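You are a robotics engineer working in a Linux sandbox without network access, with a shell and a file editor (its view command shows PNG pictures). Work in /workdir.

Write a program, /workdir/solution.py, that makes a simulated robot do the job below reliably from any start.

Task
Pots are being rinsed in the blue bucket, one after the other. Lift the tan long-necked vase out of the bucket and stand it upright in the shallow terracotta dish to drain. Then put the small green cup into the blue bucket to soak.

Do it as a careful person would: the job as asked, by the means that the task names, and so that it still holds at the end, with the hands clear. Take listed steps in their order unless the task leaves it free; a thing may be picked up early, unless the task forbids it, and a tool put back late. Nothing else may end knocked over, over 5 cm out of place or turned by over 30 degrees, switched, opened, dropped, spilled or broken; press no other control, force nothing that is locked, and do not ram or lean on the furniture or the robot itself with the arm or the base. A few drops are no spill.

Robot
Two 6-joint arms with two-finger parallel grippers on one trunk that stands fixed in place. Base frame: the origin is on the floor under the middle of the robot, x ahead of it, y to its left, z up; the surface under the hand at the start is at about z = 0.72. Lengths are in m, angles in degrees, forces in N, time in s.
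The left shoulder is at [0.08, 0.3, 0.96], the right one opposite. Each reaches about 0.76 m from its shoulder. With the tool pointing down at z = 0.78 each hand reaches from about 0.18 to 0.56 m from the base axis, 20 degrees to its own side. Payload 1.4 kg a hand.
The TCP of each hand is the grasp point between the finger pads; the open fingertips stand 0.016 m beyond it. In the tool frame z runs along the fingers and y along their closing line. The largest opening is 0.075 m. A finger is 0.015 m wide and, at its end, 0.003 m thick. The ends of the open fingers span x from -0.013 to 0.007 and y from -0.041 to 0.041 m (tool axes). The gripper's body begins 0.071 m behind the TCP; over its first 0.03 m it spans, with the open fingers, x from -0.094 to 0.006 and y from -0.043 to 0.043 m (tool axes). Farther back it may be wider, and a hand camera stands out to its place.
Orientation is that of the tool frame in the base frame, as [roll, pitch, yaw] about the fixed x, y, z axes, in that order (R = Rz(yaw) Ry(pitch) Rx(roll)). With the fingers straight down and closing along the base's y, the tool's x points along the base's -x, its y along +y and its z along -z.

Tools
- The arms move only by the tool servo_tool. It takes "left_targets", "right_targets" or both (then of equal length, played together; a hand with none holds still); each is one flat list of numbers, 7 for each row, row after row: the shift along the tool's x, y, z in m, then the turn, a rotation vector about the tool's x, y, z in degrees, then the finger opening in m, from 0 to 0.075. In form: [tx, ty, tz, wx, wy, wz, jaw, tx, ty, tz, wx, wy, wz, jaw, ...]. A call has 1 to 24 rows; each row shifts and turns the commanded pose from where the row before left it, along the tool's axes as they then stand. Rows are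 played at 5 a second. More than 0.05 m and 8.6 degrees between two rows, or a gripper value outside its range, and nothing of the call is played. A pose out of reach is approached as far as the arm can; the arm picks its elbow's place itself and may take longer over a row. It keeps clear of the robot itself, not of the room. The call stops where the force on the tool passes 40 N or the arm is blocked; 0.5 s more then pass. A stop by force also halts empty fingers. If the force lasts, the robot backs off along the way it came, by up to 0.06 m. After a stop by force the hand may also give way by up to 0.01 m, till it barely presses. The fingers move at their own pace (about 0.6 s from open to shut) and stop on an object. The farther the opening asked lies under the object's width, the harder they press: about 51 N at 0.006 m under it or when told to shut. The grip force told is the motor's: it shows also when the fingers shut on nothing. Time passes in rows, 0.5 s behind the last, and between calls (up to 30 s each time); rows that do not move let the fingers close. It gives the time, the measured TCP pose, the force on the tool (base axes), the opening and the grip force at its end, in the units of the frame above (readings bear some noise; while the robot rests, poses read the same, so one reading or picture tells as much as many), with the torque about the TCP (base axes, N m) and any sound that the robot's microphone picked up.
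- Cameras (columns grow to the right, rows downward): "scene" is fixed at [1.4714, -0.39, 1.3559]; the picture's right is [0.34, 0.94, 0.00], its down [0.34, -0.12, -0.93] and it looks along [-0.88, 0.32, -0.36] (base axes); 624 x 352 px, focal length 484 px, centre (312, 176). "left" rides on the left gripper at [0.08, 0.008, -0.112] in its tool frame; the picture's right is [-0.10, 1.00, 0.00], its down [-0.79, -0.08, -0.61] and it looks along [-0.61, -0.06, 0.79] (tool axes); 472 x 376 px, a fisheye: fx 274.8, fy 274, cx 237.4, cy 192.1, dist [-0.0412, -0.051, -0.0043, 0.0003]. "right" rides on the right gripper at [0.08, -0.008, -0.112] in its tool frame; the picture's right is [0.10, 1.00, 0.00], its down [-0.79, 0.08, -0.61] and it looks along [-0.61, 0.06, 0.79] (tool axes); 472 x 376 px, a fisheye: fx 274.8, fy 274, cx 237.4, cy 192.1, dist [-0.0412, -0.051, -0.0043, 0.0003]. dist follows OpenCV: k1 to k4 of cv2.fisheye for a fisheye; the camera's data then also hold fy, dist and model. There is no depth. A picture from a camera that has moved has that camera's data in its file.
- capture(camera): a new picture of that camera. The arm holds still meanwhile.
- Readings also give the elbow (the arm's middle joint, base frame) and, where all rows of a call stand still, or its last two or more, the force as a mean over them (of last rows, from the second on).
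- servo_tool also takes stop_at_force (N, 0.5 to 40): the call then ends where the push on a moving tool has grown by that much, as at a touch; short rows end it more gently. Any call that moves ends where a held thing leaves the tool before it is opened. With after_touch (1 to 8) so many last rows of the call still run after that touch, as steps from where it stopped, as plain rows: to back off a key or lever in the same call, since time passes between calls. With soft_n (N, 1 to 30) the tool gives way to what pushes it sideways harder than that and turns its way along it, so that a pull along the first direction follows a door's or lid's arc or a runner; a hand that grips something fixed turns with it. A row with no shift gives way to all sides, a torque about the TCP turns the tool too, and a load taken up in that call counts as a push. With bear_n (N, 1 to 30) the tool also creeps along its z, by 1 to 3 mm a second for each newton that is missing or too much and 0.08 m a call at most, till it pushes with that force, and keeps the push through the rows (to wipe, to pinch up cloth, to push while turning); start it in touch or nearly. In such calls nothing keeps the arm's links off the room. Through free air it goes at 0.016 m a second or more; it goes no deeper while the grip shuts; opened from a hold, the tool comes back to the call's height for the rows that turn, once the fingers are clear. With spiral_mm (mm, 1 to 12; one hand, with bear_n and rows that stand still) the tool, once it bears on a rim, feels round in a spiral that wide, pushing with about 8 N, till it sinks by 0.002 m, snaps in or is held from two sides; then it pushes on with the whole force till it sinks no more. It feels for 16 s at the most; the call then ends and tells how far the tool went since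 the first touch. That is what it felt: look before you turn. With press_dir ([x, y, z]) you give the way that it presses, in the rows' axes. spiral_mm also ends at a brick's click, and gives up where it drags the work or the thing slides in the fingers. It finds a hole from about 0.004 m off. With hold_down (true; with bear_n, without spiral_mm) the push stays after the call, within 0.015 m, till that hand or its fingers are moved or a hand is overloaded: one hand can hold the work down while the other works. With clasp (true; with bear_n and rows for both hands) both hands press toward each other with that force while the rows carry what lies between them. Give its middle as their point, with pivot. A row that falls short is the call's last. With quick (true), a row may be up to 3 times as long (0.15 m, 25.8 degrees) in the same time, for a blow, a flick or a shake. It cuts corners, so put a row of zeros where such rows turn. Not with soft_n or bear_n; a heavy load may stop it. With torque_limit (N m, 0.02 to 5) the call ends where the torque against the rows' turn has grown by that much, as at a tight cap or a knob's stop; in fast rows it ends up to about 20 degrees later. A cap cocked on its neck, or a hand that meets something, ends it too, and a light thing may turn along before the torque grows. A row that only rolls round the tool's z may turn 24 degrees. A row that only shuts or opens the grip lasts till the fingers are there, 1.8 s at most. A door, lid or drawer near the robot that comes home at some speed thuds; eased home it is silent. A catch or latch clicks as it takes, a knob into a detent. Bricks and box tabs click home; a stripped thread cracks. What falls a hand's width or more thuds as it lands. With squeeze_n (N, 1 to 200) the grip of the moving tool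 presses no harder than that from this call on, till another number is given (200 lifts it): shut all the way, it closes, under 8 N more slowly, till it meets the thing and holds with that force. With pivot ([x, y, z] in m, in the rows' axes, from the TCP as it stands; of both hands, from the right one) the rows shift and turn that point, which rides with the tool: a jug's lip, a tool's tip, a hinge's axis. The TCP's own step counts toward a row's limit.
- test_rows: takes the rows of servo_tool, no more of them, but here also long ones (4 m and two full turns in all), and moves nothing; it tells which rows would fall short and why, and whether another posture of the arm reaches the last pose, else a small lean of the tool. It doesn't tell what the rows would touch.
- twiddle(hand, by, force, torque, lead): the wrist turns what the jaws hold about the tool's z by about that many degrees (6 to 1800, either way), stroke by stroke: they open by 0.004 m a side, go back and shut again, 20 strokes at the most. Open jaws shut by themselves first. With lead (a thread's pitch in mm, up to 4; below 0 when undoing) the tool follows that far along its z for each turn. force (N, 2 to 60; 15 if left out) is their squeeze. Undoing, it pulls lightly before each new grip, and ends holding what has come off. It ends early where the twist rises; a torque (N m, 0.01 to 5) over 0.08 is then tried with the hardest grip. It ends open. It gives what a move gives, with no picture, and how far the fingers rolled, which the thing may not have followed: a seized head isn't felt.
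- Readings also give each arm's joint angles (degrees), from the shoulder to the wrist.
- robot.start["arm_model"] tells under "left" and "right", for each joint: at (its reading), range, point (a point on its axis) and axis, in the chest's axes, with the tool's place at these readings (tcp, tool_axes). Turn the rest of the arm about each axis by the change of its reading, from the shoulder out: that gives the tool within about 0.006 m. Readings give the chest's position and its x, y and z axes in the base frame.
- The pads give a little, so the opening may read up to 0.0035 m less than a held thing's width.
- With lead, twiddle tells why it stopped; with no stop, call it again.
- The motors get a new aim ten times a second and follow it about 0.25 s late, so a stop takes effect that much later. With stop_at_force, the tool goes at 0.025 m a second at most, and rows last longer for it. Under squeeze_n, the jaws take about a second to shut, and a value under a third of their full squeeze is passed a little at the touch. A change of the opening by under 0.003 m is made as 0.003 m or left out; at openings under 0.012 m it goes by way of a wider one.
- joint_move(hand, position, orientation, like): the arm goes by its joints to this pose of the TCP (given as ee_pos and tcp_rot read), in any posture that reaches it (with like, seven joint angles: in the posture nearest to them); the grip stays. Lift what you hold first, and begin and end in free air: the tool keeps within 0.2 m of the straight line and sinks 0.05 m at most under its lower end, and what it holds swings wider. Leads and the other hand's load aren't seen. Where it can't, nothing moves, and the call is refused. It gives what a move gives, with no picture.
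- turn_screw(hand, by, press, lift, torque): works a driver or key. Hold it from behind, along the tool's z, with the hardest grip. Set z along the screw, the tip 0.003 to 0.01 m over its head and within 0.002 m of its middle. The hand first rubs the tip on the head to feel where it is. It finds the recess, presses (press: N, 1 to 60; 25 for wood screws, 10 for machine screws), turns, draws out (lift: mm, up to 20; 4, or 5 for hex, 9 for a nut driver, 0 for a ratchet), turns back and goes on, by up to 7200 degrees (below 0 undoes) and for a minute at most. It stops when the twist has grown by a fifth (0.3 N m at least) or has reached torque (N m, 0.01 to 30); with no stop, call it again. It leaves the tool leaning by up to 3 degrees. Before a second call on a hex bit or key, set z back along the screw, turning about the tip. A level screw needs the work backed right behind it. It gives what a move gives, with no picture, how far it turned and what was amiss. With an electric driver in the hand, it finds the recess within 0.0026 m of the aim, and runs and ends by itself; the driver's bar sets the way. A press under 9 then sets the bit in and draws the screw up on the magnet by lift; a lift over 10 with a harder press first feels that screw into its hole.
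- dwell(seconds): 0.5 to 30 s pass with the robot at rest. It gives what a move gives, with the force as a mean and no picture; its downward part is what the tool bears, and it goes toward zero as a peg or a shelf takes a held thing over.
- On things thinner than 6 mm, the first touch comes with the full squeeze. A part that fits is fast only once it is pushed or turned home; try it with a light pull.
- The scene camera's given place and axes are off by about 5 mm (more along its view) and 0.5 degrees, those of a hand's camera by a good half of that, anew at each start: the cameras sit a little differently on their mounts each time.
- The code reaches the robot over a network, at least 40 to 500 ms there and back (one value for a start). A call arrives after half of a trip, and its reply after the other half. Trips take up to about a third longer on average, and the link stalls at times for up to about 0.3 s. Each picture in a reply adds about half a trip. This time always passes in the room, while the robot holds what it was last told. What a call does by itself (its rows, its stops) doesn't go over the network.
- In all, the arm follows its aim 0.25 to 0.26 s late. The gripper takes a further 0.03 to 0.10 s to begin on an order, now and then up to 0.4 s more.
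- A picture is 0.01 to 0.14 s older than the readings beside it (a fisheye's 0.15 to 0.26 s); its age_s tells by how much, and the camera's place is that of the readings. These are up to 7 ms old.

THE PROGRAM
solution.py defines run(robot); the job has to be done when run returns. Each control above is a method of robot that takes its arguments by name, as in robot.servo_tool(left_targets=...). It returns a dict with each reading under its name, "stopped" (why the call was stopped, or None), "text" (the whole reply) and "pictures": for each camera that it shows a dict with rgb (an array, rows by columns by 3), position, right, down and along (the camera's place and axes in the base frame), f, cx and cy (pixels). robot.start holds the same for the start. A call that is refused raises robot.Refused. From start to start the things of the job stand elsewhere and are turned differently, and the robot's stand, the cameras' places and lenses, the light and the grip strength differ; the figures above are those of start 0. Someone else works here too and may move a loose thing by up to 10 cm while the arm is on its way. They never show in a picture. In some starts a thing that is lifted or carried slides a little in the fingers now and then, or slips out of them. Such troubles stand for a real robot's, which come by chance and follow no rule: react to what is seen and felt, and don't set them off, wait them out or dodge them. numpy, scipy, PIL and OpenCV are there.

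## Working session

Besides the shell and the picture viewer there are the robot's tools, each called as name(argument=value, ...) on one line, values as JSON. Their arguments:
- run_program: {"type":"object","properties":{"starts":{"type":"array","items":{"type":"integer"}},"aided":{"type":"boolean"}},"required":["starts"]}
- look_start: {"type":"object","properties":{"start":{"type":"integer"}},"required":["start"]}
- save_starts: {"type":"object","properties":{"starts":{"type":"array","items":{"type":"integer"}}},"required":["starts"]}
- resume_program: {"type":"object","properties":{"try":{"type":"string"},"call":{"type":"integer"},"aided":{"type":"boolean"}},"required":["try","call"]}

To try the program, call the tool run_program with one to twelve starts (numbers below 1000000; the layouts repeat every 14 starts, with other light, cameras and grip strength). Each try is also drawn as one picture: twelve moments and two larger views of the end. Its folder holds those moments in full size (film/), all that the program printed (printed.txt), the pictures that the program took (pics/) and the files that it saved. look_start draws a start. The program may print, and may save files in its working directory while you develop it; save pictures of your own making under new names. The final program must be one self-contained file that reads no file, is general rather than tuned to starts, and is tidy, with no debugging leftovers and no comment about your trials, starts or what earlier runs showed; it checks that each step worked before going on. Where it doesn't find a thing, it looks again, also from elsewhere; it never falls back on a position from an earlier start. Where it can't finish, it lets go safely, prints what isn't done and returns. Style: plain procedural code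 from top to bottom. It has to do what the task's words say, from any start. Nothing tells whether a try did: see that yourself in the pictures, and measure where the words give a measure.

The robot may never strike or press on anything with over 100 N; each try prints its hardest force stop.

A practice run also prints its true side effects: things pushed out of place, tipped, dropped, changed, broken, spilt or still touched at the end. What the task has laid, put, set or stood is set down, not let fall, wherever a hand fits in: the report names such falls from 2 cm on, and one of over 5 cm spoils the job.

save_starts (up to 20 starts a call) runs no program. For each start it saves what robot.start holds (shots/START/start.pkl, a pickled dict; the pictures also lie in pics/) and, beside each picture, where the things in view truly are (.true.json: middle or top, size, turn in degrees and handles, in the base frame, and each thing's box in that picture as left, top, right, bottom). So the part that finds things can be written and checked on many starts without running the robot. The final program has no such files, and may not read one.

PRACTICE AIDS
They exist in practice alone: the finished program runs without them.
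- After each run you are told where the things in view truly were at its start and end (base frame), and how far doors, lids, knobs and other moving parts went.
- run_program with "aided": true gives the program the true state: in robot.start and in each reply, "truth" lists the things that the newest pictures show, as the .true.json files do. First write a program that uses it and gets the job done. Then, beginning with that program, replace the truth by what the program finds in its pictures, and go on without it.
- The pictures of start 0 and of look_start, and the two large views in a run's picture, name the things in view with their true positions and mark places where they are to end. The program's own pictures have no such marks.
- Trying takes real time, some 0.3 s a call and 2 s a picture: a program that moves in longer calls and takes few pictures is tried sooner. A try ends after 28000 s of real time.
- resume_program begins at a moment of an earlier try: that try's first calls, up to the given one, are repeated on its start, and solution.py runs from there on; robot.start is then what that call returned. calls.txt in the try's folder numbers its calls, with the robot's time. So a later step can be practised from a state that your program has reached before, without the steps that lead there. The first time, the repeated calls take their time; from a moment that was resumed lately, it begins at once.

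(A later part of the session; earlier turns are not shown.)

View /tmp/a.png

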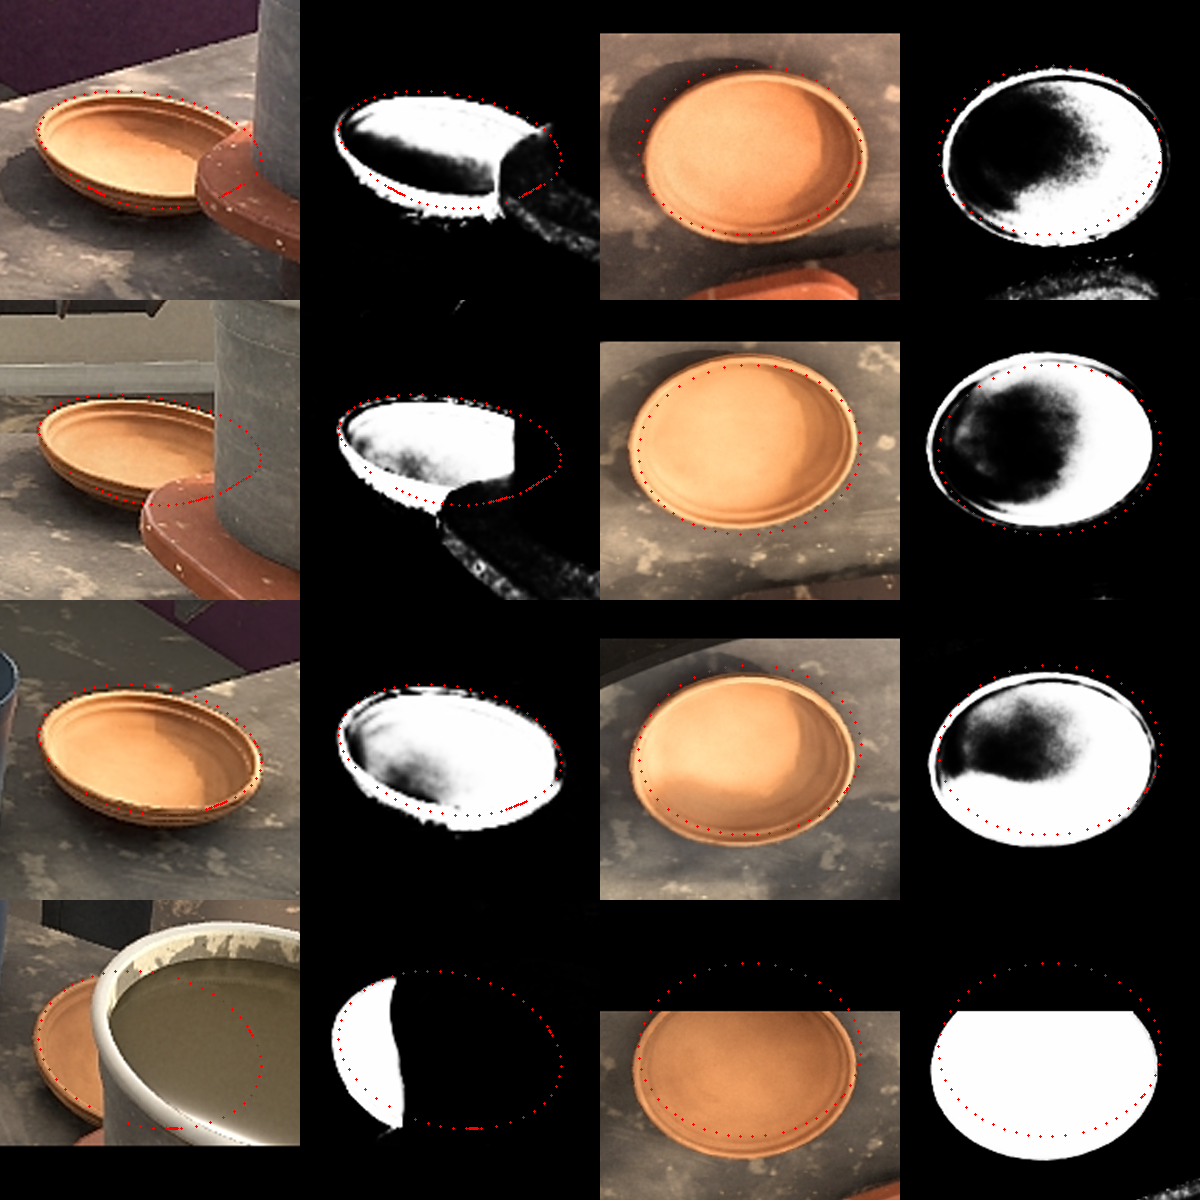

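```bash
cd /workdir && wc dev/main.py && cat dev/main.py
```

```text
  739  4363 34297 dev/main.py
"""Stands the vase from the bucket in the dish, then sets the cup down in the bucket."""
import cv2
import numpy as np
from scipy.ndimage import maximum_filter
from scipy.spatial.transform import Rotation

UP = np.array([0.0, 0.0, 1.0])
TABLE = 0.72
CLEAR = 1.0         # at this height an empty hand passes over the things of the job
OPEN = 0.075
ATTEMPTS = 6

# The things are all round. Each has an outline (radius, height over its foot) and a colour: the hue,
# hue tolerance and least saturation of (log R/G, log B/G), taken against the table's colour.
BUCKET = {"outline": [(0.056, 0.0), (0.067, 0.125), (0.0695, 0.15)], "colour": (139, 35, 0.18), "floor": 0.004}
DISH = {"outline": [(0.055, 0.0), (0.077, 0.016), (0.094, 0.035), (0.091, 0.04)], "colour": (-46, 13, 0.22),
        "floor": 0.007}
CUP = {"outline": [(0.0215, 0.0), (0.0248, 0.01), (0.0247, 0.059), (0.023, 0.062)], "colour": (-98, 12, 0.2)}
VASE = {"outline": [(0.034, 0.0), (0.0485, 0.02), (0.055, 0.042), (0.056, 0.072), (0.034, 0.096), (0.0215, 0.108),
                    (0.019, 0.12), (0.0186, 0.145), (0.0159, 0.175), (0.016, 0.198), (0.0192, 0.203), (0.018, 0.208)],
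        "colour": (-49, 16, 0.18)}
NECK = {"outline": VASE["outline"][-5:], "colour": VASE["colour"], "part": True}
RIM_RADIUS, RIM_HEIGHT = BUCKET["outline"][-1]
CUP_HEIGHT = CUP["outline"][-1][1]
CARRY = RIM_HEIGHT + 0.03

# Corners of one finger (tool axes; y counts outward from its pad), of the gripper's body and of its camera.
FINGER = [(-0.008, 0, 0.018), (0.002, 0, 0.018), (0.002, 0.004, 0.018), (0.004, 0.04, -0.056), (0.006, 0, -0.066),
          (-0.07, 0, -0.066), (-0.07, 0.036, -0.066)]
BODY = [(x, y, z) for x in (-0.094, 0.008) for y in (-0.047, 0.047) for z in (-0.066, -0.16)]
CAMERA = [(0.09, y, z) for y in (-0.03, 0.03) for z in (-0.095, -0.135)]

VASE_GRIP = 0.17    # height of the grip over the vase's foot: on the neck, under the lip
VASE_TILT = 60      # tilt of the fingers from straight down
CUP_GRIP = 0.055    # near the rim, so that the cup reaches the bucket's floor
CUP_TILT = 38       # at this tilt the fingers' bases and the camera's bracket let the hand deepest into the bucket
CUP_AHEAD = 0.004   # how far the cup's axis lies ahead of the TCP
IN_BUCKET = 0.016   # how far the TCP lies beyond the bucket's axis, to make room for the gripper's body


# ---------------------------------------------------------------- geometry

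def unit(v):
    return v / (np.linalg.norm(v, axis=-1, keepdims=True) + 1e-12)


def apart(a, b):
    """The level distance between two places."""
    return np.linalg.norm(a[:2] - b[:2])


def at_height(place, z):
    return np.array([place[0], place[1], z])


def turn_between(a, b):
    """The smallest rotation that takes direction a to direction b."""
    return Rotation.align_vectors([b], [a])[0].as_matrix()


def turned(direction, degrees):
    return Rotation.from_euler("z", degrees, degrees=True).apply(direction)


def attitude(ahead, tilt, roll=0):
    """Tool axes with the fingers tilted from straight down toward a level direction; unrolled, they close level."""
    along = ahead * np.sin(np.radians(tilt)) - UP * np.cos(np.radians(tilt))
    across = Rotation.from_rotvec(np.radians(roll) * along).apply(np.cross(UP, ahead))
    return np.column_stack([np.cross(across, along), across, along])


def outward(arm, place):
    """The level direction from the arm's base to a place."""
    return unit(at_height(place - arm["base"], 0))


def tilt_to_reach(arm, position, ahead, least, roll=0):
    """The least tilt, from the given one on, at which the hand gets to a position without stretching the arm."""
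    for tilt in range(least, 81):
        wrist = position + attitude(ahead, tilt, roll) @ arm["wrist"]
        if np.linalg.norm(wrist - arm["base"] - arm["shoulder_out"] * outward(arm, wrist)) < 0.965 * arm["length"]:
            break
    return tilt


# ---------------------------------------------------------------- seeing

def project(pic, points):
    c = (points - pic["position"]) @ pic["axes"].T
    rho = np.hypot(c[..., 0], c[..., 1]) + 1e-12
    angle = np.arctan2(rho, c[..., 2])
    if "dist" in pic:
        s = angle * np.polyval([*pic["dist"][::-1], 1.0], np.minimum(angle, 1.1) ** 2)
    else:
        s = np.tan(np.minimum(angle, 1.5))
    return np.stack([pic["cx"] + pic["f"] * s * c[..., 0] / rho - 0.5,
                     pic["cy"] + pic.get("fy", pic["f"]) * s * c[..., 1] / rho - 0.5], -1)


def sample(image, pixels):
    """An image's values at an (n, m, 2) array of pixels; zero outside it."""
    return cv2.remap(image, pixels.astype(np.float32), None, cv2.INTER_LINEAR)


def prepare(raw, white):
    """A picture with its chromaticity and a mask of the pixels that can be used."""
    pic = dict(raw, rgb=raw["rgb"].astype(np.float32), axes=np.array([raw["right"], raw["down"], raw["along"]]))
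    log = np.log(cv2.GaussianBlur(pic["rgb"], (0, 0), 0.7) + 6)
    pic["chroma"] = (log[..., 0] - log[..., 1]) + 1j * (log[..., 2] - log[..., 1]) - white
    pic["usable"] = np.ones(log.shape[:2], np.float32)
    # How far a thing's height (m) and axis (degrees) may seem off: a hand's camera is placed by a soft arm.
    pic["slack"] = (0.02, 3.0) if "dist" in pic else (0.002, 0.1)
    if "dist" in pic:
        rows, columns = np.indices(log.shape[:2])
        pic["usable"][np.hypot(columns - pic["cx"], rows - pic["cy"]) > 0.85 * pic["f"]] = 0
    return pic


def table_colour(pic):
    """The chromaticity of the bare table: it stands for the colour cast of the camera and the light."""
    xs, ys = np.meshgrid(np.arange(0.33, 0.7, 0.005), np.arange(-0.6, 0.6, 0.005))
    pixels = project(pic, np.stack([xs, ys, np.full_like(xs, TABLE)], -1))
    columns, rows = pixels[sample(pic["usable"], pixels) > 0.99].round().astype(int).T
    seen = pic["chroma"][rows, columns]
    for spread in (0.4, 0.12):
        seen = seen[np.abs(seen - np.median(seen.real) - 1j * np.median(seen.imag)) < spread]
    return seen.mean()


def hide(pic, points):
    """Marks the pixels that the hull of these points covers as unusable."""
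    pixels = np.clip(project(pic, points.reshape(-1, 3)), -2000, 2000)
    cv2.fillConvexPoly(pic["usable"], cv2.convexHull(pixels.round().astype(np.int32)), 0)


def gripper_parts(opening):
    """Points all through the gripper's body and its two fingers, in tool axes."""
    fingers = [(np.array(FINGER) + [0, opening / 2, 0]) * [1, side, 1] for side in (-1, 1)]
    return [np.linspace(part[:, None], part[None], 7).reshape(-1, 3) for part in [np.array(BODY)] + fingers]


def likeness(pic, thing):
    """For each pixel, from 0 to 1, how much it has the thing's colour."""
    hue, tolerance, least = thing["colour"]
    colour = pic["chroma"] * np.exp(-1j * np.radians(hue))
    in_hue = 1 / (1 + (np.degrees(np.angle(colour)) / tolerance) ** 6)
    return (in_hue * (0.5 + 0.5 * np.tanh((np.abs(colour) - least) / 0.05))).astype(np.float32)


def surface(thing, foot, axis=UP, step=0.008, around=16, girth=1.0):
    """Points on the thing, as rings from its foot to its top."""
    corners = np.array(thing["outline"])
    rings = [np.linspace(a, b, int(np.linalg.norm(b - a) / step) + 1, endpoint=False)
             for a, b in zip(corners, corners[1:])]
    bottom = [] if thing.get("part") else [[(0.0, corners[0, 1])]]
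    radius, height = np.vstack(bottom + rings + [corners[-1:], [(0.0, corners[-1, 1])]]).T
    circle = np.outer(girth * radius, np.exp(2j * np.pi * np.arange(around) / around))
    points = np.stack([circle.real, circle.imag, np.outer(height, np.ones(around))], -1)
    return points @ turn_between(UP, axis).T + foot


def contour(thing, foot, axis, eye):
    """Points on the thing's contour as the eye sees it, and the outward normals there."""
    grid = surface(thing, foot, axis, 0.003, 96)
    beside = np.roll(grid, -1, 1)
    normal = unit(np.cross(beside[1:] - grid[:-1], grid[1:] - beside[:-1]))
    facing = np.sum(normal * (eye - grid[:-1]), -1) > 0
    on_ring = facing[1:] != facing[:-1]
    on_side = (facing != np.roll(facing, 1, 1)) & (np.linalg.norm(grid[1:] - grid[:-1], axis=-1) < 0.0031)
    a = np.vstack([grid[1:-1][on_ring], grid[:-1][on_side]])
    b = np.vstack([beside[1:-1][on_ring], grid[1:][on_side]])
    away = np.vstack([(normal[1:] + normal[:-1])[on_ring], normal[on_side]])
    normals = unit(np.cross(b - a, a - eye))
    return (a + b) / 2, normals * np.sign(np.sum(normals * away, -1, keepdims=True))


def edges(pic, like, points, normals, reach):
    """Seeks the edge along each normal; gives its offset (pixels) and sharpness, what is in view, and a pixel's size."""
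    pixel = 0.001 / (np.linalg.norm(project(pic, points + 0.001 * normals) - project(pic, points), axis=-1) + 1e-6)
    steps = np.arange(-reach - 4, reach + 4.1, 0.5)
    pixels = project(pic, points[:, None] + normals[:, None] * np.outer(pixel, steps)[..., None])
    values = np.lib.stride_tricks.sliding_window_view(sample(like, pixels), 17, 1)
    clear = np.lib.stride_tricks.sliding_window_view(sample(pic["usable"], pixels) > 0.99, 17, 1).all(-1)
    drop = (values[..., :8].mean(-1) - values[..., 9:].mean(-1)) * clear
    best = np.argmax(drop * (1 - 0.3 * np.abs(steps[8:-8]) / reach), 1)
    each = np.arange(len(points))
    # The edge lies where the colour is halfway between that inside and that outside.
    rgb = sample(pic["rgb"], pixels)[each[:, None], best[:, None] + np.arange(17)]
    inner, outer = rgb[:, :4].mean(1, keepdims=True), rgb[:, -4:].mean(1, keepdims=True)
    share = np.sum((rgb - outer) * (inner - outer), -1) / (np.sum((inner - outer) ** 2, -1) + 1)
    offset = steps[best + 8] + 0.5 * np.clip(share[:, 4:-4], 0, 1).sum(1) - 2.25
    return offset, drop[each, best], clear[:, clear.shape[1] // 2], pixel


def fit(pic, thing, foot, axis=UP):
    """Fits the thing's contour to a picture; gives its pose and how much of its edge and its inside agree."""
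    like = likeness(pic, thing)
    middle = (thing["outline"][0][1] + thing["outline"][-1][1]) / 2
    centre = foot + middle * axis
    prior = np.array([0.03, 0.03, pic["slack"][0], *np.radians([pic["slack"][1], pic["slack"][1], 20])]) ** -2.0
    state = np.zeros(6)
    for reach in (10, 10, 7, 5, 4, 3, 3, 3):
        now = Rotation.from_rotvec(state[3:]).apply(axis)
        points, normals = contour(thing, centre + state[:3] - middle * now, now, pic["position"])
        if len(points) < 10:
            return None
        offset, sharp, clear, pixel = edges(pic, like, points, normals, reach)
        slope = np.hstack([normals, np.cross(points - centre - state[:3], normals)]) / pixel[:, None]
        change = np.zeros(6)
        for _ in range(5):
            miss = offset - slope @ change
            weight = np.clip(2 * sharp - 0.4, 0, 1) / (1 + (miss / max(0.3 * reach, 1.3)) ** 2) ** 2 / 9
            stiffness = slope.T @ (slope * weight[:, None]) + np.diag(prior)
            change = np.linalg.solve(stiffness, slope.T @ (weight * offset) - prior * state)
        state += change
    now = Rotation.from_rotvec(state[3:]).apply(axis)
    foot = centre + state[:3] - middle * now
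    body = project(pic, surface(thing, foot, now, girth=0.75))
    in_view = sample(pic["usable"], body)
    return {"foot": foot, "axis": now,
            "edge": np.sum((sharp > 0.3) & (np.abs(miss) < 1.5)) / max(clear.sum(), 0.3 * len(clear)),
            "fill": np.sum(sample(like, body) * in_view) / max(in_view.sum(), 0.3 * in_view.size),
            "doubt": np.sqrt(np.trace(np.linalg.inv(stiffness)[:3, :3]))}


def best_fit(fits):
    """The best of the fits that are to be trusted, or None."""
    sound = [seen for seen in fits if seen and seen["edge"] > 0.33 and seen["fill"] > 0.4
             and seen["edge"] + seen["fill"] > 0.85 and seen["doubt"] < 0.012]
    return max(sound, key=lambda seen: seen["edge"] * seen["fill"], default=None)


def find(pic, thing, near=None, within=0.16, axis=UP):
    """Searches a picture for the thing, near a place or all over the table; gives its fit, or None."""
    like = likeness(pic, thing) * pic["usable"]
    body = surface(thing, np.zeros(3), axis, 0.015, 10, 0.85).reshape(-1, 3)
    step = 0.004 if within < 0.06 else 0.01
    if near is None:
        low, high = (0.2, -0.55, TABLE - surface(thing, np.zeros(3), axis)[..., 2].min()), (0.85, 0.6)
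    else:
        low, high = near - [within, within, 0], near + within
    xs, ys = np.meshgrid(np.arange(low[0], high[0], step), np.arange(low[1], high[1], step))
    feet = np.stack([xs, ys, np.full_like(xs, low[2])], -1).reshape(-1, 3)
    pixels = project(pic, feet[:, None] + body)
    score = sample(like, pixels).mean(1) / np.maximum(sample(pic["usable"], pixels).mean(1), 0.3)
    peaks = np.flatnonzero((score == maximum_filter(score.reshape(xs.shape), 7).ravel()) & (score > 0.12))
    fits = []
    for peak in peaks[np.argsort(-score[peaks])][:4]:
        # A partly hidden thing fills many places equally well: its edge decides among them.
        points, normals = (a[::3] for a in contour(thing, feet[peak], axis, pic["position"]))
        shifts = feet[score > 0.08] - feet[peak]
        shifts = shifts[np.linalg.norm(shifts, axis=1) < max(0.05, 1.5 * thing["outline"][-1][0])]
        inner, outer = (sample(like, project(pic, shifts[:, None] + points + side * 0.7 * step * normals))
                        for side in (-1, 1))
        fits.append(fit(pic, thing, feet[peak] + shifts[np.argmax((inner - 1.5 * outer).sum(1))], axis))
    return best_fit(fits)


def find_vase(pic, near=None):
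    """Searches for the vase by its neck: where it was, in the bucket, and wherever else it may stand."""
    neck = None if near is None else find(pic, NECK, near, 0.04)
    for thing in (BUCKET, VASE):
        seen = None if neck else find(pic, thing, near)
        if seen:
            neck = find(pic, NECK, seen["foot"] + BUCKET["floor"] * UP, 0.04)
    return neck


def find_cup(pic):
    """Searches for the cup standing and, unless that fits well, lying on its side in any direction."""
    fits = [find(pic, CUP)]
    if fits[0] is None or fits[0]["edge"] < 0.75:
        fits += [find(pic, CUP, axis=turned([1.0, 0.0, 0.0], degrees)) for degrees in range(0, 360, 24)]
    return best_fit(fits)


def scene_picture(arm):
    return prepare(arm["robot"].capture(camera="scene")["pictures"]["scene"], arm["scene_white"])


def hand_picture(arm):
    """A picture from the hand's camera, with the hand's known slant taken out and its own gripper masked."""
    pic = prepare(arm["robot"].capture(camera=arm["name"])["pictures"][arm["name"]], arm["white"])
    upright = arm["rotation"] @ arm["slant"].T @ arm["rotation"].T
    pic["position"] = arm["position"] + upright.T @ (pic["position"] - arm["position"])
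    pic["axes"] = pic["axes"] @ upright
    for part in gripper_parts(arm["opening"]):
        hide(pic, part @ arm["rotation"].T + arm["position"])
    return pic
< truncated lines 292-396 >
...> 0.02


def grasp(arm, thing, foot, axis, look, offset, stance, stages):
    """Closes in on a thing stage by stage, looking anew at each, and grips it; tells whether it is held.

    The offset leads from the thing's foot to the grip. A stage tells how far back from the grip and how far over it
    the hand stops, and how much less it tilts there. Where the thing has gone, the hand backs off.
    """
    ahead, tilt, *roll = stance
    stops = [(offset - back * ahead + over * UP, (ahead, tilt - less, *roll)) for back, over, less in stages]
    travel(arm, foot + stops[0][0], stops[0][1])
    set_jaw(arm, OPEN)
    for stage, (stop, stop_stance) in enumerate(stops + [(offset, stance)] * 3):
        if stage > 0:
            settle(arm, foot + stop, stop_stance, 0.005 if stage < len(stops) else 0.003, 0.02)
        seen = look(foot)
        if seen is None or apart(seen, foot) > (0.07 if stage == 0 else 0.025):
            break
        foot = seen
        if np.linalg.norm(foot + offset - arm["position"]) < 0.005:
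            set_jaw(arm, 0)
            arm["held"], arm["hang"] = thing, arm["rotation"].T @ np.column_stack([foot - arm["position"], axis])
            arm["source"] = at_height(foot + offset, arm["position"][2] - held_length(arm)), held_length(arm), stance
            if holds(arm):
                return True
            set_jaw(arm, OPEN)
            break
    move(arm, at_height(arm["position"], foot[2] + stops[0][0][2]), arm["stance"], 0.02)
    return False


def held_pose(arm):
    """The foot and the axis of the held thing."""
    foot, axis = (arm["rotation"] @ arm["hang"]).T
    return arm["position"] + foot, axis


def held_length(arm):
    """How far the held thing reaches under the TCP."""
    return arm["position"][2] - surface(arm["held"], *held_pose(arm))[..., 2].min()


def watch_grip(arm, part):
    """Measures anew how the held thing hangs, for it may slide; gives the picture, with the thing masked."""
    pic = hand_picture(arm)
    foot, axis = held_pose(arm)
    seen = best_fit([fit(pic, part, foot - slide * UP, axis) for slide in (0, 0.012, 0.024, 0.036)])
    if seen:
        arm["hang"] = arm["rotation"].T @ np.column_stack([seen["foot"] - arm["position"], seen["axis"]])
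    hide(pic, surface(part, *held_pose(arm), girth=1.1))
    return pic


def climb(arm, z, sound=lambda: True):
    """Rises straight up in short steps, so that sag and friction do not take the hand aside, while all is sound."""
    start = arm["position"]
    for _ in range(40):
        height = arm["position"][2]
        if height > z - 0.004:
            return True
        under_way = height > start[2] + 0.012
        ran = move(arm, at_height(start, min(z, height + (0.025 if under_way else 0.008))), arm["stance"], 0.015)
        if not ran or (under_way and not sound()):
            break
    return False


def lift(arm, part, most_slide):
    """Lifts the held thing higher than the bucket's rim; stops where it slides too far or is lost."""
    ground, length, _ = arm["source"]

    def sound():
        if holds(arm):
            watch_grip(arm, part)
        return holds(arm) and held_length(arm) < length + most_slide

    return all(climb(arm, ground[2] + CARRY + held_length(arm), sound) for _ in range(2))


def lower(arm, position, stance):
    """Lowers the hand to a position until it is borne from below; gives how far above that was, or None."""
    for _ in range(45):
        height = arm["position"][2]
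        if not holds(arm) or height < position[2] - 0.025:
            break
        step = np.clip(0.6 * (height - position[2] - 0.01), 0.005, 0.025)
        move(arm, at_height(position, height - step), stance, 0.015)
        if height - arm["position"][2] < 0.4 * step and arm["aim"][0][2] < arm["position"][2] - 0.004:
            return arm["position"][2] - position[2]
    return None


def let_go(arm):
    """Opens the fingers, which hold nothing or a thing that stands, and takes them off it upward."""
    set_jaw(arm, OPEN)
    move(arm, arm["position"] + 0.09 * UP - 0.04 * arm["stance"][0], arm["stance"], 0.02)


def put_back(arm):
    """Sets the held thing down where it was taken from."""
    ground, _, stance = arm["source"]
    if apart(ground, arm["position"]) > 0.025:
        high = ground + (CARRY + held_length(arm)) * UP
        climb(arm, high[2])
        settle(arm, high, stance, pace=0.02)
    lower(arm, ground + held_length(arm) * UP, stance)
    let_go(arm)


# ---------------------------------------------------------------- the vase

def grasp_vase(arm, vase, dish):
    def look(foot):
        neck = find_vase(hand_picture(arm), foot)
        return neck and neck["foot"] + VASE_GRIP * (neck["axis"] - UP)

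    # The tilt has to stay the same all the way, for the vase to stay upright.
    tilt = max(tilt_to_reach(arm, at_height(place, TABLE + 0.38), outward(arm, place), VASE_TILT)
               for place in (vase, dish))
    stages = [(0.09, 0.085, 15), (0.05, 0.02, 0)]
    return grasp(arm, VASE, vase, UP, look, VASE_GRIP * UP, (outward(arm, vase), tilt), stages)


def stand_vase(arm, dish, dish_in_scene):
    """Carries the lifted vase over the dish, following it if it is moved, and lowers it; tells whether it stands."""
    ground, _, (_, tilt) = arm["source"]
    floor = ground[2] + DISH["floor"] - BUCKET["floor"]
    for over in (CARRY, 0.065):
        for _ in range(3):
            settle(arm, at_height(dish, floor + over + held_length(arm)), (outward(arm, dish), tilt), 0.008, 0.02)
            if not holds(arm):
                return False
            watch_grip(arm, NECK)
            pic = scene_picture(arm)
            hide(pic, surface(VASE, *held_pose(arm), girth=1.4))
            seen = dish_in_scene and find(pic, DISH, dish_in_scene["foot"])
            if not seen or apart(seen["foot"], dish_in_scene["foot"]) < 0.015:
                break
            dish, dish_in_scene = dish + seen["foot"] - dish_in_scene["foot"], seen
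    short = lower(arm, at_height(dish, floor + held_length(arm)), (outward(arm, dish), tilt))
    return short is not None and short < 0.015


def vase_in_dish(arm, place):
    """Looks whether the vase stands upright on the floor of the dish at a place."""
    pic = view(arm, place)
    neck = find_vase(pic, at_height(place, TABLE + DISH["floor"]))
    if neck is None:
        return False
    hide(pic, surface(VASE, neck["foot"], neck["axis"]))
    dish = find(pic, DISH, at_height(place, TABLE))
    if dish is None:
        return False
    aside = np.cross(neck["foot"] + VASE_GRIP * neck["axis"] - dish["foot"], dish["axis"])
    return np.linalg.norm(aside) < 0.035 and neck["axis"] @ dish["axis"] > np.cos(np.radians(10))


def drain_vase(arm):
    """Lifts the vase out of the bucket and stands it in the dish; tells whether it stands there."""
    last_place = None
    for _ in range(ATTEMPTS):
        dish = locate(arm, lambda pic: find(pic, DISH))
        vase = locate(arm, lambda pic: find_vase(pic, last_place) or find_vase(pic))
        if dish is None or vase is None:
            return False
        seen = find(view(arm, dish), DISH, at_height(dish, TABLE))
        if seen is None:
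            continue
        dish = level_by(arm, seen)
        dish_in_scene = find(scene_picture(arm), DISH, at_height(dish, TABLE), 0.07)
        if not grasp_vase(arm, vase, dish):
            continue
        lifted = lift(arm, NECK, 0.022)
        if not (lifted and stand_vase(arm, dish, dish_in_scene)) and holds(arm):
            put_back(arm)
            continue
        last_place = at_height(arm["position"], TABLE + DISH["floor"])
        let_go(arm)
        if lifted and vase_in_dish(arm, last_place):
            return True
    return False


# ---------------------------------------------------------------- the cup

def hand_points(rotation):
    """Points all through the open hand with its camera, from the TCP, in base axes."""
    return np.vstack([*gripper_parts(OPEN), CAMERA]) @ rotation.T


def standing_grip(arm, foot, ahead):
    """Offset, stance and stages for taking the standing cup near its rim."""
    offset = CUP_GRIP * UP - CUP_AHEAD * ahead
    stance = ahead, tilt_to_reach(arm, foot + offset, ahead, CUP_TILT)
    return offset, stance, [(0.07, 0.135, 10), (0.015, 0.045, 0)]


def lying_grip(arm, foot, axis, ahead):
    """Offset, stance and stages for taking the lying cup across its girth, with the fingertips just off the table."""
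    offset, tilt = CUP_HEIGHT / 2 * axis, 10
    for _ in range(3):
        x, y, _ = axis @ attitude(ahead, tilt)
        roll = np.degrees(np.arctan(y / x))
        tilt = tilt_to_reach(arm, foot + offset, ahead, 10, roll)
    rotation = attitude(ahead, tilt, roll)
    over = max(0.006, -hand_points(rotation)[:, 2].min() - 0.022)
    # Taken toward its far end, it will hang low and in the middle of the bucket.
    offset = offset - 0.007 * np.sign(x) * axis + over * UP
    stages = [(way * np.sin(np.radians(tilt)), way * np.cos(np.radians(tilt)), 0) for way in (0.15, 0.055)]
    return offset, (ahead, tilt, roll), stages


def grasp_cup(arm, cup, bucket):
    """Takes the cup, standing or lying, from a side where the hand keeps off the bucket; tells whether it is held."""
    seen = find_cup(view(arm, cup))
    if seen is None:
        return False
    standing = seen["axis"][2] > 0.7
    cup, axis = (level_by(arm, seen), UP) if standing else (seen["foot"], unit(at_height(seen["axis"], 0)))

    def look(foot):
        pic = hand_picture(arm)
        seen = find(pic, CUP, foot, 0.03, axis)
        if seen is None or seen["edge"] < 0.55 or seen["axis"] @ axis < np.cos(np.radians(15)):
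            return None
        return level_by(arm, seen) if standing else seen["foot"] + CUP_HEIGHT / 2 * (seen["axis"] - axis)

    def grip(degrees):
        ahead = turned(outward(arm, cup), degrees)
        return standing_grip(arm, cup, ahead) if standing else lying_grip(arm, cup, axis, ahead)

    def merit(degrees):
        """How well the hand keeps off the bucket when it faces so far aside; a deep grip, straight out, is best."""
        offset, stance, stages = grip(degrees)
        way = np.linspace(0 * UP, stages[0][1] * UP - stages[0][0] * stance[0], 6)
        hand = (hand_points(attitude(*stance))[:, None] + cup + offset + way).reshape(-1, 3)
        gap = np.maximum(np.linalg.norm((hand - bucket)[:, :2], axis=1) - RIM_RADIUS, hand[:, 2] - TABLE - RIM_HEIGHT)
        return min(gap.min(), 0.02) - 0.0002 * abs(degrees) - offset[2]

    return grasp(arm, CUP, cup, axis, look, *grip(max(range(-60, 61, 10), key=merit)))


def enter_bucket(arm, bucket):
    """Brings the held cup into the bucket's mouth stage by stage, looking anew at each; gives the bucket, or None."""
    stages = [(0.06, 0.04), (0.0, 0.025), (0.0, -0.035)]
    stage = 0
    for _ in range(10):
        back, over = stages[stage]
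        ahead = outward(arm, bucket)
        position = bucket + (IN_BUCKET - back) * ahead + (RIM_HEIGHT + over + max(held_length(arm), CUP_GRIP)) * UP
        if stage == 0:
            climb(arm, min(position[2], arm["position"][2] + 0.08))
        settle(arm, position, (ahead, CUP_TILT), 0.008, 0.03)
        seen = holds(arm) and find(watch_grip(arm, CUP), BUCKET, bucket)
        if not seen:
            return None
        # The held cup lies midway between the fingers: what it seems to lie aside is the camera's error.
        seen = level_by(arm, seen) - (arm["hang"][1] @ [1, CUP_HEIGHT / 2]) * arm["rotation"][:, 1]
        moved, bucket = apart(seen, bucket), seen
        if moved > (0.04, 0.02, 0.02)[stage]:
            stage = 0
        elif stage == len(stages) - 1:
            return bucket
        else:
            stage += 1
    return None


def sink_cup(arm, bucket):
    """Sets the held cup down in the bucket and takes the hand out; it keeps the cup where it gets no depth."""
    for most_short in (0.015, 0.015, 0.035):
        bucket = enter_bucket(arm, bucket)
        if bucket is None:
            break
        ahead = outward(arm, bucket)
        place = bucket + IN_BUCKET * ahead + (BUCKET["floor"] + max(held_length(arm), CUP_GRIP)) * UP
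        short = lower(arm, place, (ahead, CUP_TILT))
        if short is not None and short < most_short:
            set_jaw(arm, arm["opening"] + 0.006)
        climb(arm, bucket[2] + RIM_HEIGHT + 0.04)
        if not holds(arm):
            break


def cup_in_bucket(arm, place):
    """Looks into the bucket at a place for the cup's colour, from nearer and nearer."""
    for back in (0.065, 0.03, 0.0):
        pic = view(arm, place, back)
        bucket = find(pic, BUCKET, at_height(place, TABLE))
        if bucket:
            inside = project(pic, surface(BUCKET, bucket["foot"], bucket["axis"], girth=0.45)[:10])
            if sample(likeness(pic, CUP) * pic["usable"], inside).mean() > 0.05:
                return True
    return False


def soak_cup(arm):
    """Puts the cup into the bucket; tells whether it is seen there."""
    for _ in range(ATTEMPTS):
        bucket = locate(arm, lambda pic: find(pic, BUCKET))
        if bucket is None:
            return False
        cup = locate(arm, find_cup)
        if cup is None or apart(cup, bucket) < RIM_RADIUS:
            return cup_in_bucket(arm, bucket)
        if grasp_cup(arm, cup, bucket) and lift(arm, CUP, 0.011):
            sink_cup(arm, bucket)
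            if not holds(arm) and cup_in_bucket(arm, bucket):
                return True
        if holds(arm):
            put_back(arm)
        park(arm)
    return False


# ---------------------------------------------------------------- the job

def new_arm(robot, name):
    start = robot.start
    model = start["arm_model"][name]
    base, shoulder, _, elbow, wrist = np.array(model["point"][:5])
    arm = {"robot": robot, "name": name, "jaw": OPEN, "slant": np.eye(3), "stance": (np.array([1.0, 0.0, 0.0]), 0),
           "base": at_height(base, shoulder[2]) + start["chest position"], "shoulder_out": apart(shoulder, base),
           "length": np.linalg.norm(elbow - shoulder) + np.linalg.norm(wrist - elbow),
           "wrist": np.array(model["tool_axes"]) @ (wrist - model["tcp"])}
    take_readings(arm, start)
    arm["aim"] = arm["position"], arm["rotation"]
    pic = prepare(start["pictures"][name], 0)
    for part in gripper_parts(arm["opening"]):
        hide(pic, part @ arm["rotation"].T + arm["position"])
    arm["white"] = table_colour(pic)
    arm["scene_white"] = table_colour(prepare(start["pictures"]["scene"], 0))
    return arm


def run(robot):
    left, right = new_arm(robot, "left"), new_arm(robot, "right")
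    drained = drain_vase(left)
    park(left)
    if not drained:
        print("Not done: the vase is not standing in the dish, and the cup is not in the bucket.")
        return
    soaked = soak_cup(right)
    park(right)
    print("Done." if soaked else "Not done: the vase stands in the dish, but the cup is not seen in the bucket.")
```

```bash
cd /workdir && cat dev/wrap.py; echo ------; cat dev/h.py; echo ------; cat dev/e13.py; echo -----; cat dev/e14.py; echo ----; cat dev/e15.py; echo ----; cat dev/t_close.py; echo; cat dev/ev.py; cat dev/tr; ls runs | tail -30
```

```text
# ======== development logging (not part of the final program) ========
import pickle as _pk, sys as _sys, traceback as _tb
_LOG=[]; _OUT=[]; _CUR={'pic':None,'T':{}}
_N={'long-necked vase':'vase','small slop tub':'tub','terracotta dish':'dish','green cup':'cup'}
def _chain():
    f=_sys._getframe(2); n=[]
    while f and f.f_code.co_name!='run':
        if not f.f_code.co_name.startswith(('_','<')) and f.f_code.co_name not in ('play','command','move','g','drain_vase','soak_cup','hand_picture','scene_picture','sound','look'): n.append(f.f_code.co_name)
        f=f.f_back
    return '/'.join(n[::-1])
def _tr(r):
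    s=''
    for t in r.get('truth') or []:
        n=_N.get(t['name'])
        if n:
            v=(tuple(t['centre']),t['tilt'],t['foot_top_z'][0])
            if _CUR['T'].get(n)!=v: s+=' %s(%.3f %.3f z%.3f t%d)'%(n,*v[0][:2],v[2],v[1])
            _CUR['T'][n]=v
    return s
class _Proxy:
    def __init__(s,r): s.r=r; s.start=r.start; s.Refused=r.Refused; s.n=0; _OUT.append('start'+_tr(r.start))
    def servo_tool(s,**k):
        r=s.r.servo_tool(**k); s.n+=1
        h='left' if 'left_targets' in k else 'right'
        arm=_sys._getframe(1).f_locals.get('arm')
        p=np.array(r[h+'_ee_pos']); b=(arm['aim'][0]-p)*1000 if arm else p*0
        ex=[l for l in r['text'].split('\n') if ':' not in l or not l.startswith(('left','right','t:','chest'))]
        _OUT.append('%3d %5.1f %-44s %s %.3f %.3f %.3f lag %3.0f %3.0f %3.0f o%.4f Fz%.0f%s%s%s'%(s.n,r['t'],_chain(),h[0],*p,*b,r[h+'_opening'],r[h+'_wrist_force'][2],_tr(r),' STOP '+str(r['stopped']) if r['stopped'] else '',' TEXT '+str(ex) if ex else ''))
        return r
    def capture(s,**k):
        r=s.r.capture(**k); s.n+=1; _CUR['n']=s.n; _CUR['cam']=k['camera']
        _OUT.append('%3d       %-44s capture %s%s'%(s.n,_chain(),k['camera'],_tr(r)))
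        return r
    def __getattr__(s,a):
        def f(**k):
            r=getattr(s.r,a)(**k); s.n+=1; _OUT.append('%3d %s %s'%(s.n,a,r['text'][:300] if a=='test_rows' else '')); return r
        return f
def _name(thing):
    return next((k for k,v in globals().items() if v is thing and k.isupper()),'?')
def _wrap(fn):
    def g(pic,thing,*a,**k):
        top=not _CUR.get('in'); _CUR['in']=True
        try: r=fn(pic,thing,*a,**k)
        finally:
            if top: _CUR['in']=False
        if top:
            n=_name(thing); t=_CUR['T'].get({'BUCKET':'tub','NECK':'vase','BELLY':'vase'}.get(n,n.lower()))
            H=thing['outline'][-1][1]
            if r: _OUT.append('            %s %s: %s err %s ax %s e%.2f f%.2f d%.1f'%(fn.__name__,n,r['foot'].round(3),((r['foot']+r['axis']*H/2-t[0])*1000).round() if t else '',np.degrees(r['axis'][:2]).round(1) if r['axis'][2]>0.7 else 'LYING'+str(r['axis'].round(2)),r['edge'],r['fill'],r['doubt']*1000))
            else: _OUT.append('            %s %s: NONE'%(fn.__name__,n))
            _LOG.append(dict(n=_CUR.get('n'),cam=_CUR.get('cam'),fn=fn.__name__,thing=n,args=(a,k),res=r,truth=dict(_CUR['T']),chain=_chain(),
                pic={x:(y.astype(np.uint8) if x in('rgb','usable') else y) for x,y in pic.items() if x!='chroma'},white=_CUR.get('white')))
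        return r
    return g
find=_wrap(find)
_fc=find_cup
def _find_cup(pic,thing): return _fc(pic)
_find_cup.__name__='find_cup'
_fcw=_wrap(_find_cup)
def find_cup(pic): return _fcw(pic,CUP)
def _ret(fn):
    def _g(*a,**k):
        r=fn(*a,**k)
        _OUT.append('         => %s %s'%(fn.__name__,np.round(r,3) if isinstance(r,(np.ndarray,float)) else r))
        return r
    return _g
for _n in ('grasp','lift','lower','stand_vase','vase_in_dish','cup_in_bucket','enter_bucket','locate','drain_vase','soak_cup','level_by'):
    if _n in globals(): globals()[_n]=_ret(globals()[_n])
_wg=watch_grip; _bf=best_fit
def best_fit(fits):
    r=_bf(fits); _CUR['fits']=fits; _CUR['best']=r
    return r
def watch_grip(arm,thing):
    pic=_wg(arm,thing); b=_CUR['best']; f,a=held_pose(arm)
    _OUT.append('            grip %s len %.4f ax %s %s'%(_name(thing),held_length(arm),np.degrees(a[:2]).round(1),'e%.2f f%.2f d%.1f'%(b['edge'],b['fill'],b['doubt']*1000) if b else 'NOFIT '+str([(round(x['edge'],2),round(x['fill'],2)) for x in _CUR['fits'] if x])))
    return pic
_prep=prepare
def prepare(raw,white):
    _CUR['white']=white
    return _prep(raw,white)
_run=run
def run(robot):
    try: _run(_Proxy(robot))
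    except Exception:
        _OUT.append(_tb.format_exc()); print(_tb.format_exc()[-600:])
    open('trace.txt','w').write('\n'.join(_OUT)+'\n'); _pk.dump(_LOG,open('log.pkl','wb'))
------
import sys,pickle,json,glob,importlib.util,numpy as np,cv2
sp=importlib.util.spec_from_file_location('m','/workdir/dev/main.py'); m=importlib.util.module_from_spec(sp); sp.loader.exec_module(m)
N={'long-necked vase':'vase','small slop tub':'tub','terracotta dish':'dish','green cup':'cup'}
def start(i):
    s=pickle.load(open(f'/workdir/shots/{i}/start.pkl','rb')); T={}
    for f in glob.glob(f'/workdir/shots/{i}/pics/*.true.json'):
        j=json.load(open(f)); j=j if isinstance(j,list) else j.get('things',j)
        for t in j:
            if t['name'] in N: T[N[t['name']]]=np.array([*t['centre'][:2],t['foot_top_z'][0]])
    return s,T
def scene(s):
    r=s['pictures']['scene']; return m.prepare(r,m.table_colour(m.prepare(r,0)))
def crop(pic,items,size=330,like=None,pad=1.35):
    P=[m.project(pic,m.contour(t,f,a,pic['position'])[0]) for t,f,a,c in items]
    lo,hi=P[0].min(0),P[0].max(0); c=(lo+hi)/2; r=(hi-lo).max()/2*pad; k=size/2/r
    img=pic['rgb'].astype(np.uint8) if like is None else np.dstack([(like*255).astype(np.uint8)]*3)
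    o=cv2.warpAffine(img,np.array([[k,0,size/2-k*c[0]],[0,k,size/2-k*c[1]]]),(size,size),flags=cv2.INTER_CUBIC)
    for p,it in zip(P,items):
        for q in ((p-c)*k+size/2)[::2]: cv2.circle(o,(int(q[0]),int(q[1])),1,it[3],-1)
    return o
def tile(ims,cols,f):
    while len(ims)%cols: ims.append(ims[0]*0)
    cv2.imwrite(f,np.vstack([np.hstack(ims[i:i+cols]) for i in range(0,len(ims),cols)])[...,::-1])
def logs(pat):
    for f in sorted(glob.glob('/workdir/runs/'+pat+'/log.pkl')):
        for e in pickle.load(open(f,'rb')):
            e['run']=f.split('/')[-2]; yield e
def relive(e):
    p=e['pic']; q=m.prepare(dict(p,rgb=p['rgb']),e['white']); q['axes']=p['axes']; q['position']=p['position']; q['usable']=p['usable'].astype(np.float32); return q
------
from e12 import *
from multiprocessing import Pool
def slide(pic,foot,axis):
    toward=m.unit(np.cross(axis,np.cross(pic['position']-foot,axis)))
    r,hh=m.VASE['outline'][-1]
    drops=np.arange(-0.012,0.045,0.0005)
    pts=foot+r*toward+np.outer(hh-drops,axis)[:,None]+np.outer(np.linspace(-0.005,0.005,7),np.cross(axis,toward))
    like=m.sample(m.likeness(pic,m.VASE)*pic['usable'],m.project(pic,pts)).mean(1)
    step=np.convolve(like,[1]*8+[-1]*8,'valid')/8
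    return drops[8+step.argmax()],step.max()
def one(s):
    run=f'011_start{s}'; o=[]
    for c,pic,p,R in held_pics(run):
        fits=[m.fit(pic,m.NECK,p-(0.17+s)*m.UP) for s in (0,0.012,0.024,0.036)]
        L=np.array([(p-f['foot'])[2] for f in fits]); e=np.array([f['edge'] for f in fits]); ok=abs(L-0.169)<0.009
        d,q=slide(pic,p-0.17*m.UP,m.UP)
        o.append('%.0f/%.0f:%.0f(%.0f)'%(10*max(e[ok],default=0),10*max(e[~ok],default=0),d*1000,q*10))
    return run[-2:]+' '+' '.join(o[:22])
with Pool(6) as P: print('\n'.join(P.map(one,range(20,32))))
-----
from h import *
def stats(pic,th,f,a):
    px=m.project(pic,m.surface(th,f,a,0.003,48,0.8)); ok=m.sample(pic['usable'],px)>.99
    c=m.sample(pic['chroma'].real.astype(np.float32),px)[ok]+1j*m.sample(pic['chroma'].imag.astype(np.float32),px)[ok]
    return '%s h%s s%s'%(pic.get('cam',''),np.percentile(np.degrees(np.angle(c*np.exp(-1j*np.radians(th['colour'][0]))))+th['colour'][0],[10,50,90]).round().astype(int),np.percentile(abs(c),[10,50]).round(2))
for s in range(20,32):
    done=set();o=[]
    for e in logs(f'011_start{s}'):
        k=(e['thing'],e['cam'])
        if e['res'] and k not in done and e['thing'] in('DISH',):
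            done.add(k); o.append(e['cam']+stats(relive(e),getattr(m,e['thing']),e['res']['foot'],e['res']['axis'])+' w'+str(np.round(e['white'],2)))
    print(s,' | '.join(o))
----
from h import *
ims=[]
for s in (25,29,21,26):
    done=set()
    for e in logs(f'011_start{s}'):
        k=(e['thing'],e['cam'])
        if k not in done and e['thing']=='DISH':
            done.add(k); pic=relive(e); f=np.array([*e['truth']['dish'][0][:2],0.72])
            it=[(m.DISH,f,m.UP,(255,0,0))]
            ims+=[crop(pic,it,300),crop(pic,it,300,m.likeness(pic,m.DISH))]
tile(ims,4,'/tmp/a.png')
----

class _Stop(Exception): pass
def run(robot):
    out=open('res.txt','w'); T={}
    class P:
        start=robot.start
        def servo_tool(s,**k): return s.note(robot.servo_tool(**k))
        def capture(s,**k): return s.note(robot.capture(**k))
        def note(s,r):
            for t in r.get('truth') or []: T[t['name']]=t
            return r
    p=P(); arm=new_arm(p,'left')
    dish=locate(arm,lambda pic:find(pic,DISH)); vase=locate(arm,find_vase)
    global set_jaw
    sj=set_jaw
    def stop(a,o):
        if o==0: raise _Stop
        sj(a,o)
    set_jaw=stop
    try: grasp_vase(arm,vase,dish)
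    except _Stop: pass
    tub=lambda:np.array(T['small slop tub']['centre']); V=lambda:T['long-necked vase']
    rel=arm['position']-tub(); rel[:2]+=[0,0.004]; st=arm['stance']; side=np.cross(UP,st[0]); rng=np.random.default_rng(int(robot.start['left_ee_pos'][0]*1e4))
    for k in range(32):
        off=rng.uniform(0.001,0.005)*(1 if k%2 else -1)
        settle(arm,tub()+rel+off*side,st,0.002,0.02)
        var=['direct','gentle'][(k//2)%2]; t0=tub(); v0=np.array(V()['centre']); tilt0=V()['tilt']
        rows=lambda o,n=3:[0,0,0,0,0,0,o]*n
        if var=='gentle': p.servo_tool(left_targets=rows(0),squeeze_n=3)
        t1=tub()
        r=p.servo_tool(left_targets=rows(0,4),squeeze_n=200); t2=tub(); v2=np.array(V()['centre']); tilt2=V()['tilt']
        take_readings(arm,p.servo_tool(left_targets=rows(OPEN,4))); t3=tub()
        n=lambda a:int(round(np.linalg.norm(a)*1000))
        print(var,'off %d'%(off*1000),'tub',n(t1-t0),n(t2-t1),n(t3-t2),'vase',n(v2-v0),'t',tilt0,tilt2,V()['tilt'],'z',V()['centre'][2],file=out,flush=True)
        if V()['tilt']>7: break

import re,sys,glob
for f in sorted(sum([glob.glob(a+'/trace.txt') for a in sys.argv[1:]],[]),key=lambda s:(s.split('_')[0],int(re.findall(r'start(\d+)',s)[0]))):
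    prev={};out=[];held=None;last=None
    for l in open(f):
        m=re.match(r'\s*(\d+)\s+([\d.]+) (\S+)\s+([lr]) ([-\d.]+) ([-\d.]+) ([-\d.]+) lag.*? o([\d.]+)',l)
        n=l.split()[0] if l.split() else ''
        for k,x,y,z,t in re.findall(r'(\w+)\(([-\d.]+) ([-\d.]+) z([-\d.]+) t(\d+)\)',l):
            v=tuple(map(float,(x,y,z,t)))
            grip=m and float(m[8])<0.0525 and float(m[8])>0.02 and ((m[4]=='l')==(k=='vase')) and k in('vase','cup')
            if grip:
                d=float(m[7])-v[2]
                if last and last[0]==k and (abs(d-last[1])>0.005 or abs(v[3]-last[2])>4): out.append('%s:%s slide %.0f t%d z%.3f'%(n,k,(d-last[1])*1000,v[3],v[2]))
                last=(k,d,v[3])
            else:
                if last and last[0]==k: last=None
                if k in prev and (((v[0]-prev[k][0])**2+(v[1]-prev[k][1])**2)**.5>0.008 or abs(v[2]-prev[k][2])>0.006): out.append('%s:%s moved %.0f %.0f %.0f t%d'%(n,k,*[(a-b)*1000 for a,b in zip(v[:3],prev[k])],v[3]))
            prev[k]=v
        if 'STOP' in l: out.append(n+':STOP')
    d=((prev['vase'][0]-prev['dish'][0])**2+(prev['vase'][1]-prev['dish'][1])**2)**.5
    print(f.split('/')[1],'off %.0f'%(d*1000),'; '.join(out))
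#!/bin/sh
sed 's/  */ /g' /workdir/runs/$1/trace.txt | grep -v -E "capture (left|right|scene)$" | cut -c1-${2:-140}
008_start16
008_start17
008_start18
008_start19
008_start8
008_start9
009_start16
010_start11
010_start3
011_start20
011_start21
011_start22
011_start23
011_start24
011_start25
011_start26
011_start27
011_start28
011_start29
011_start30
011_start31
012_start23
013_start23
014_start23
015_start23
016_start23
017_start22
017_start23
017_start28
017_start30
```

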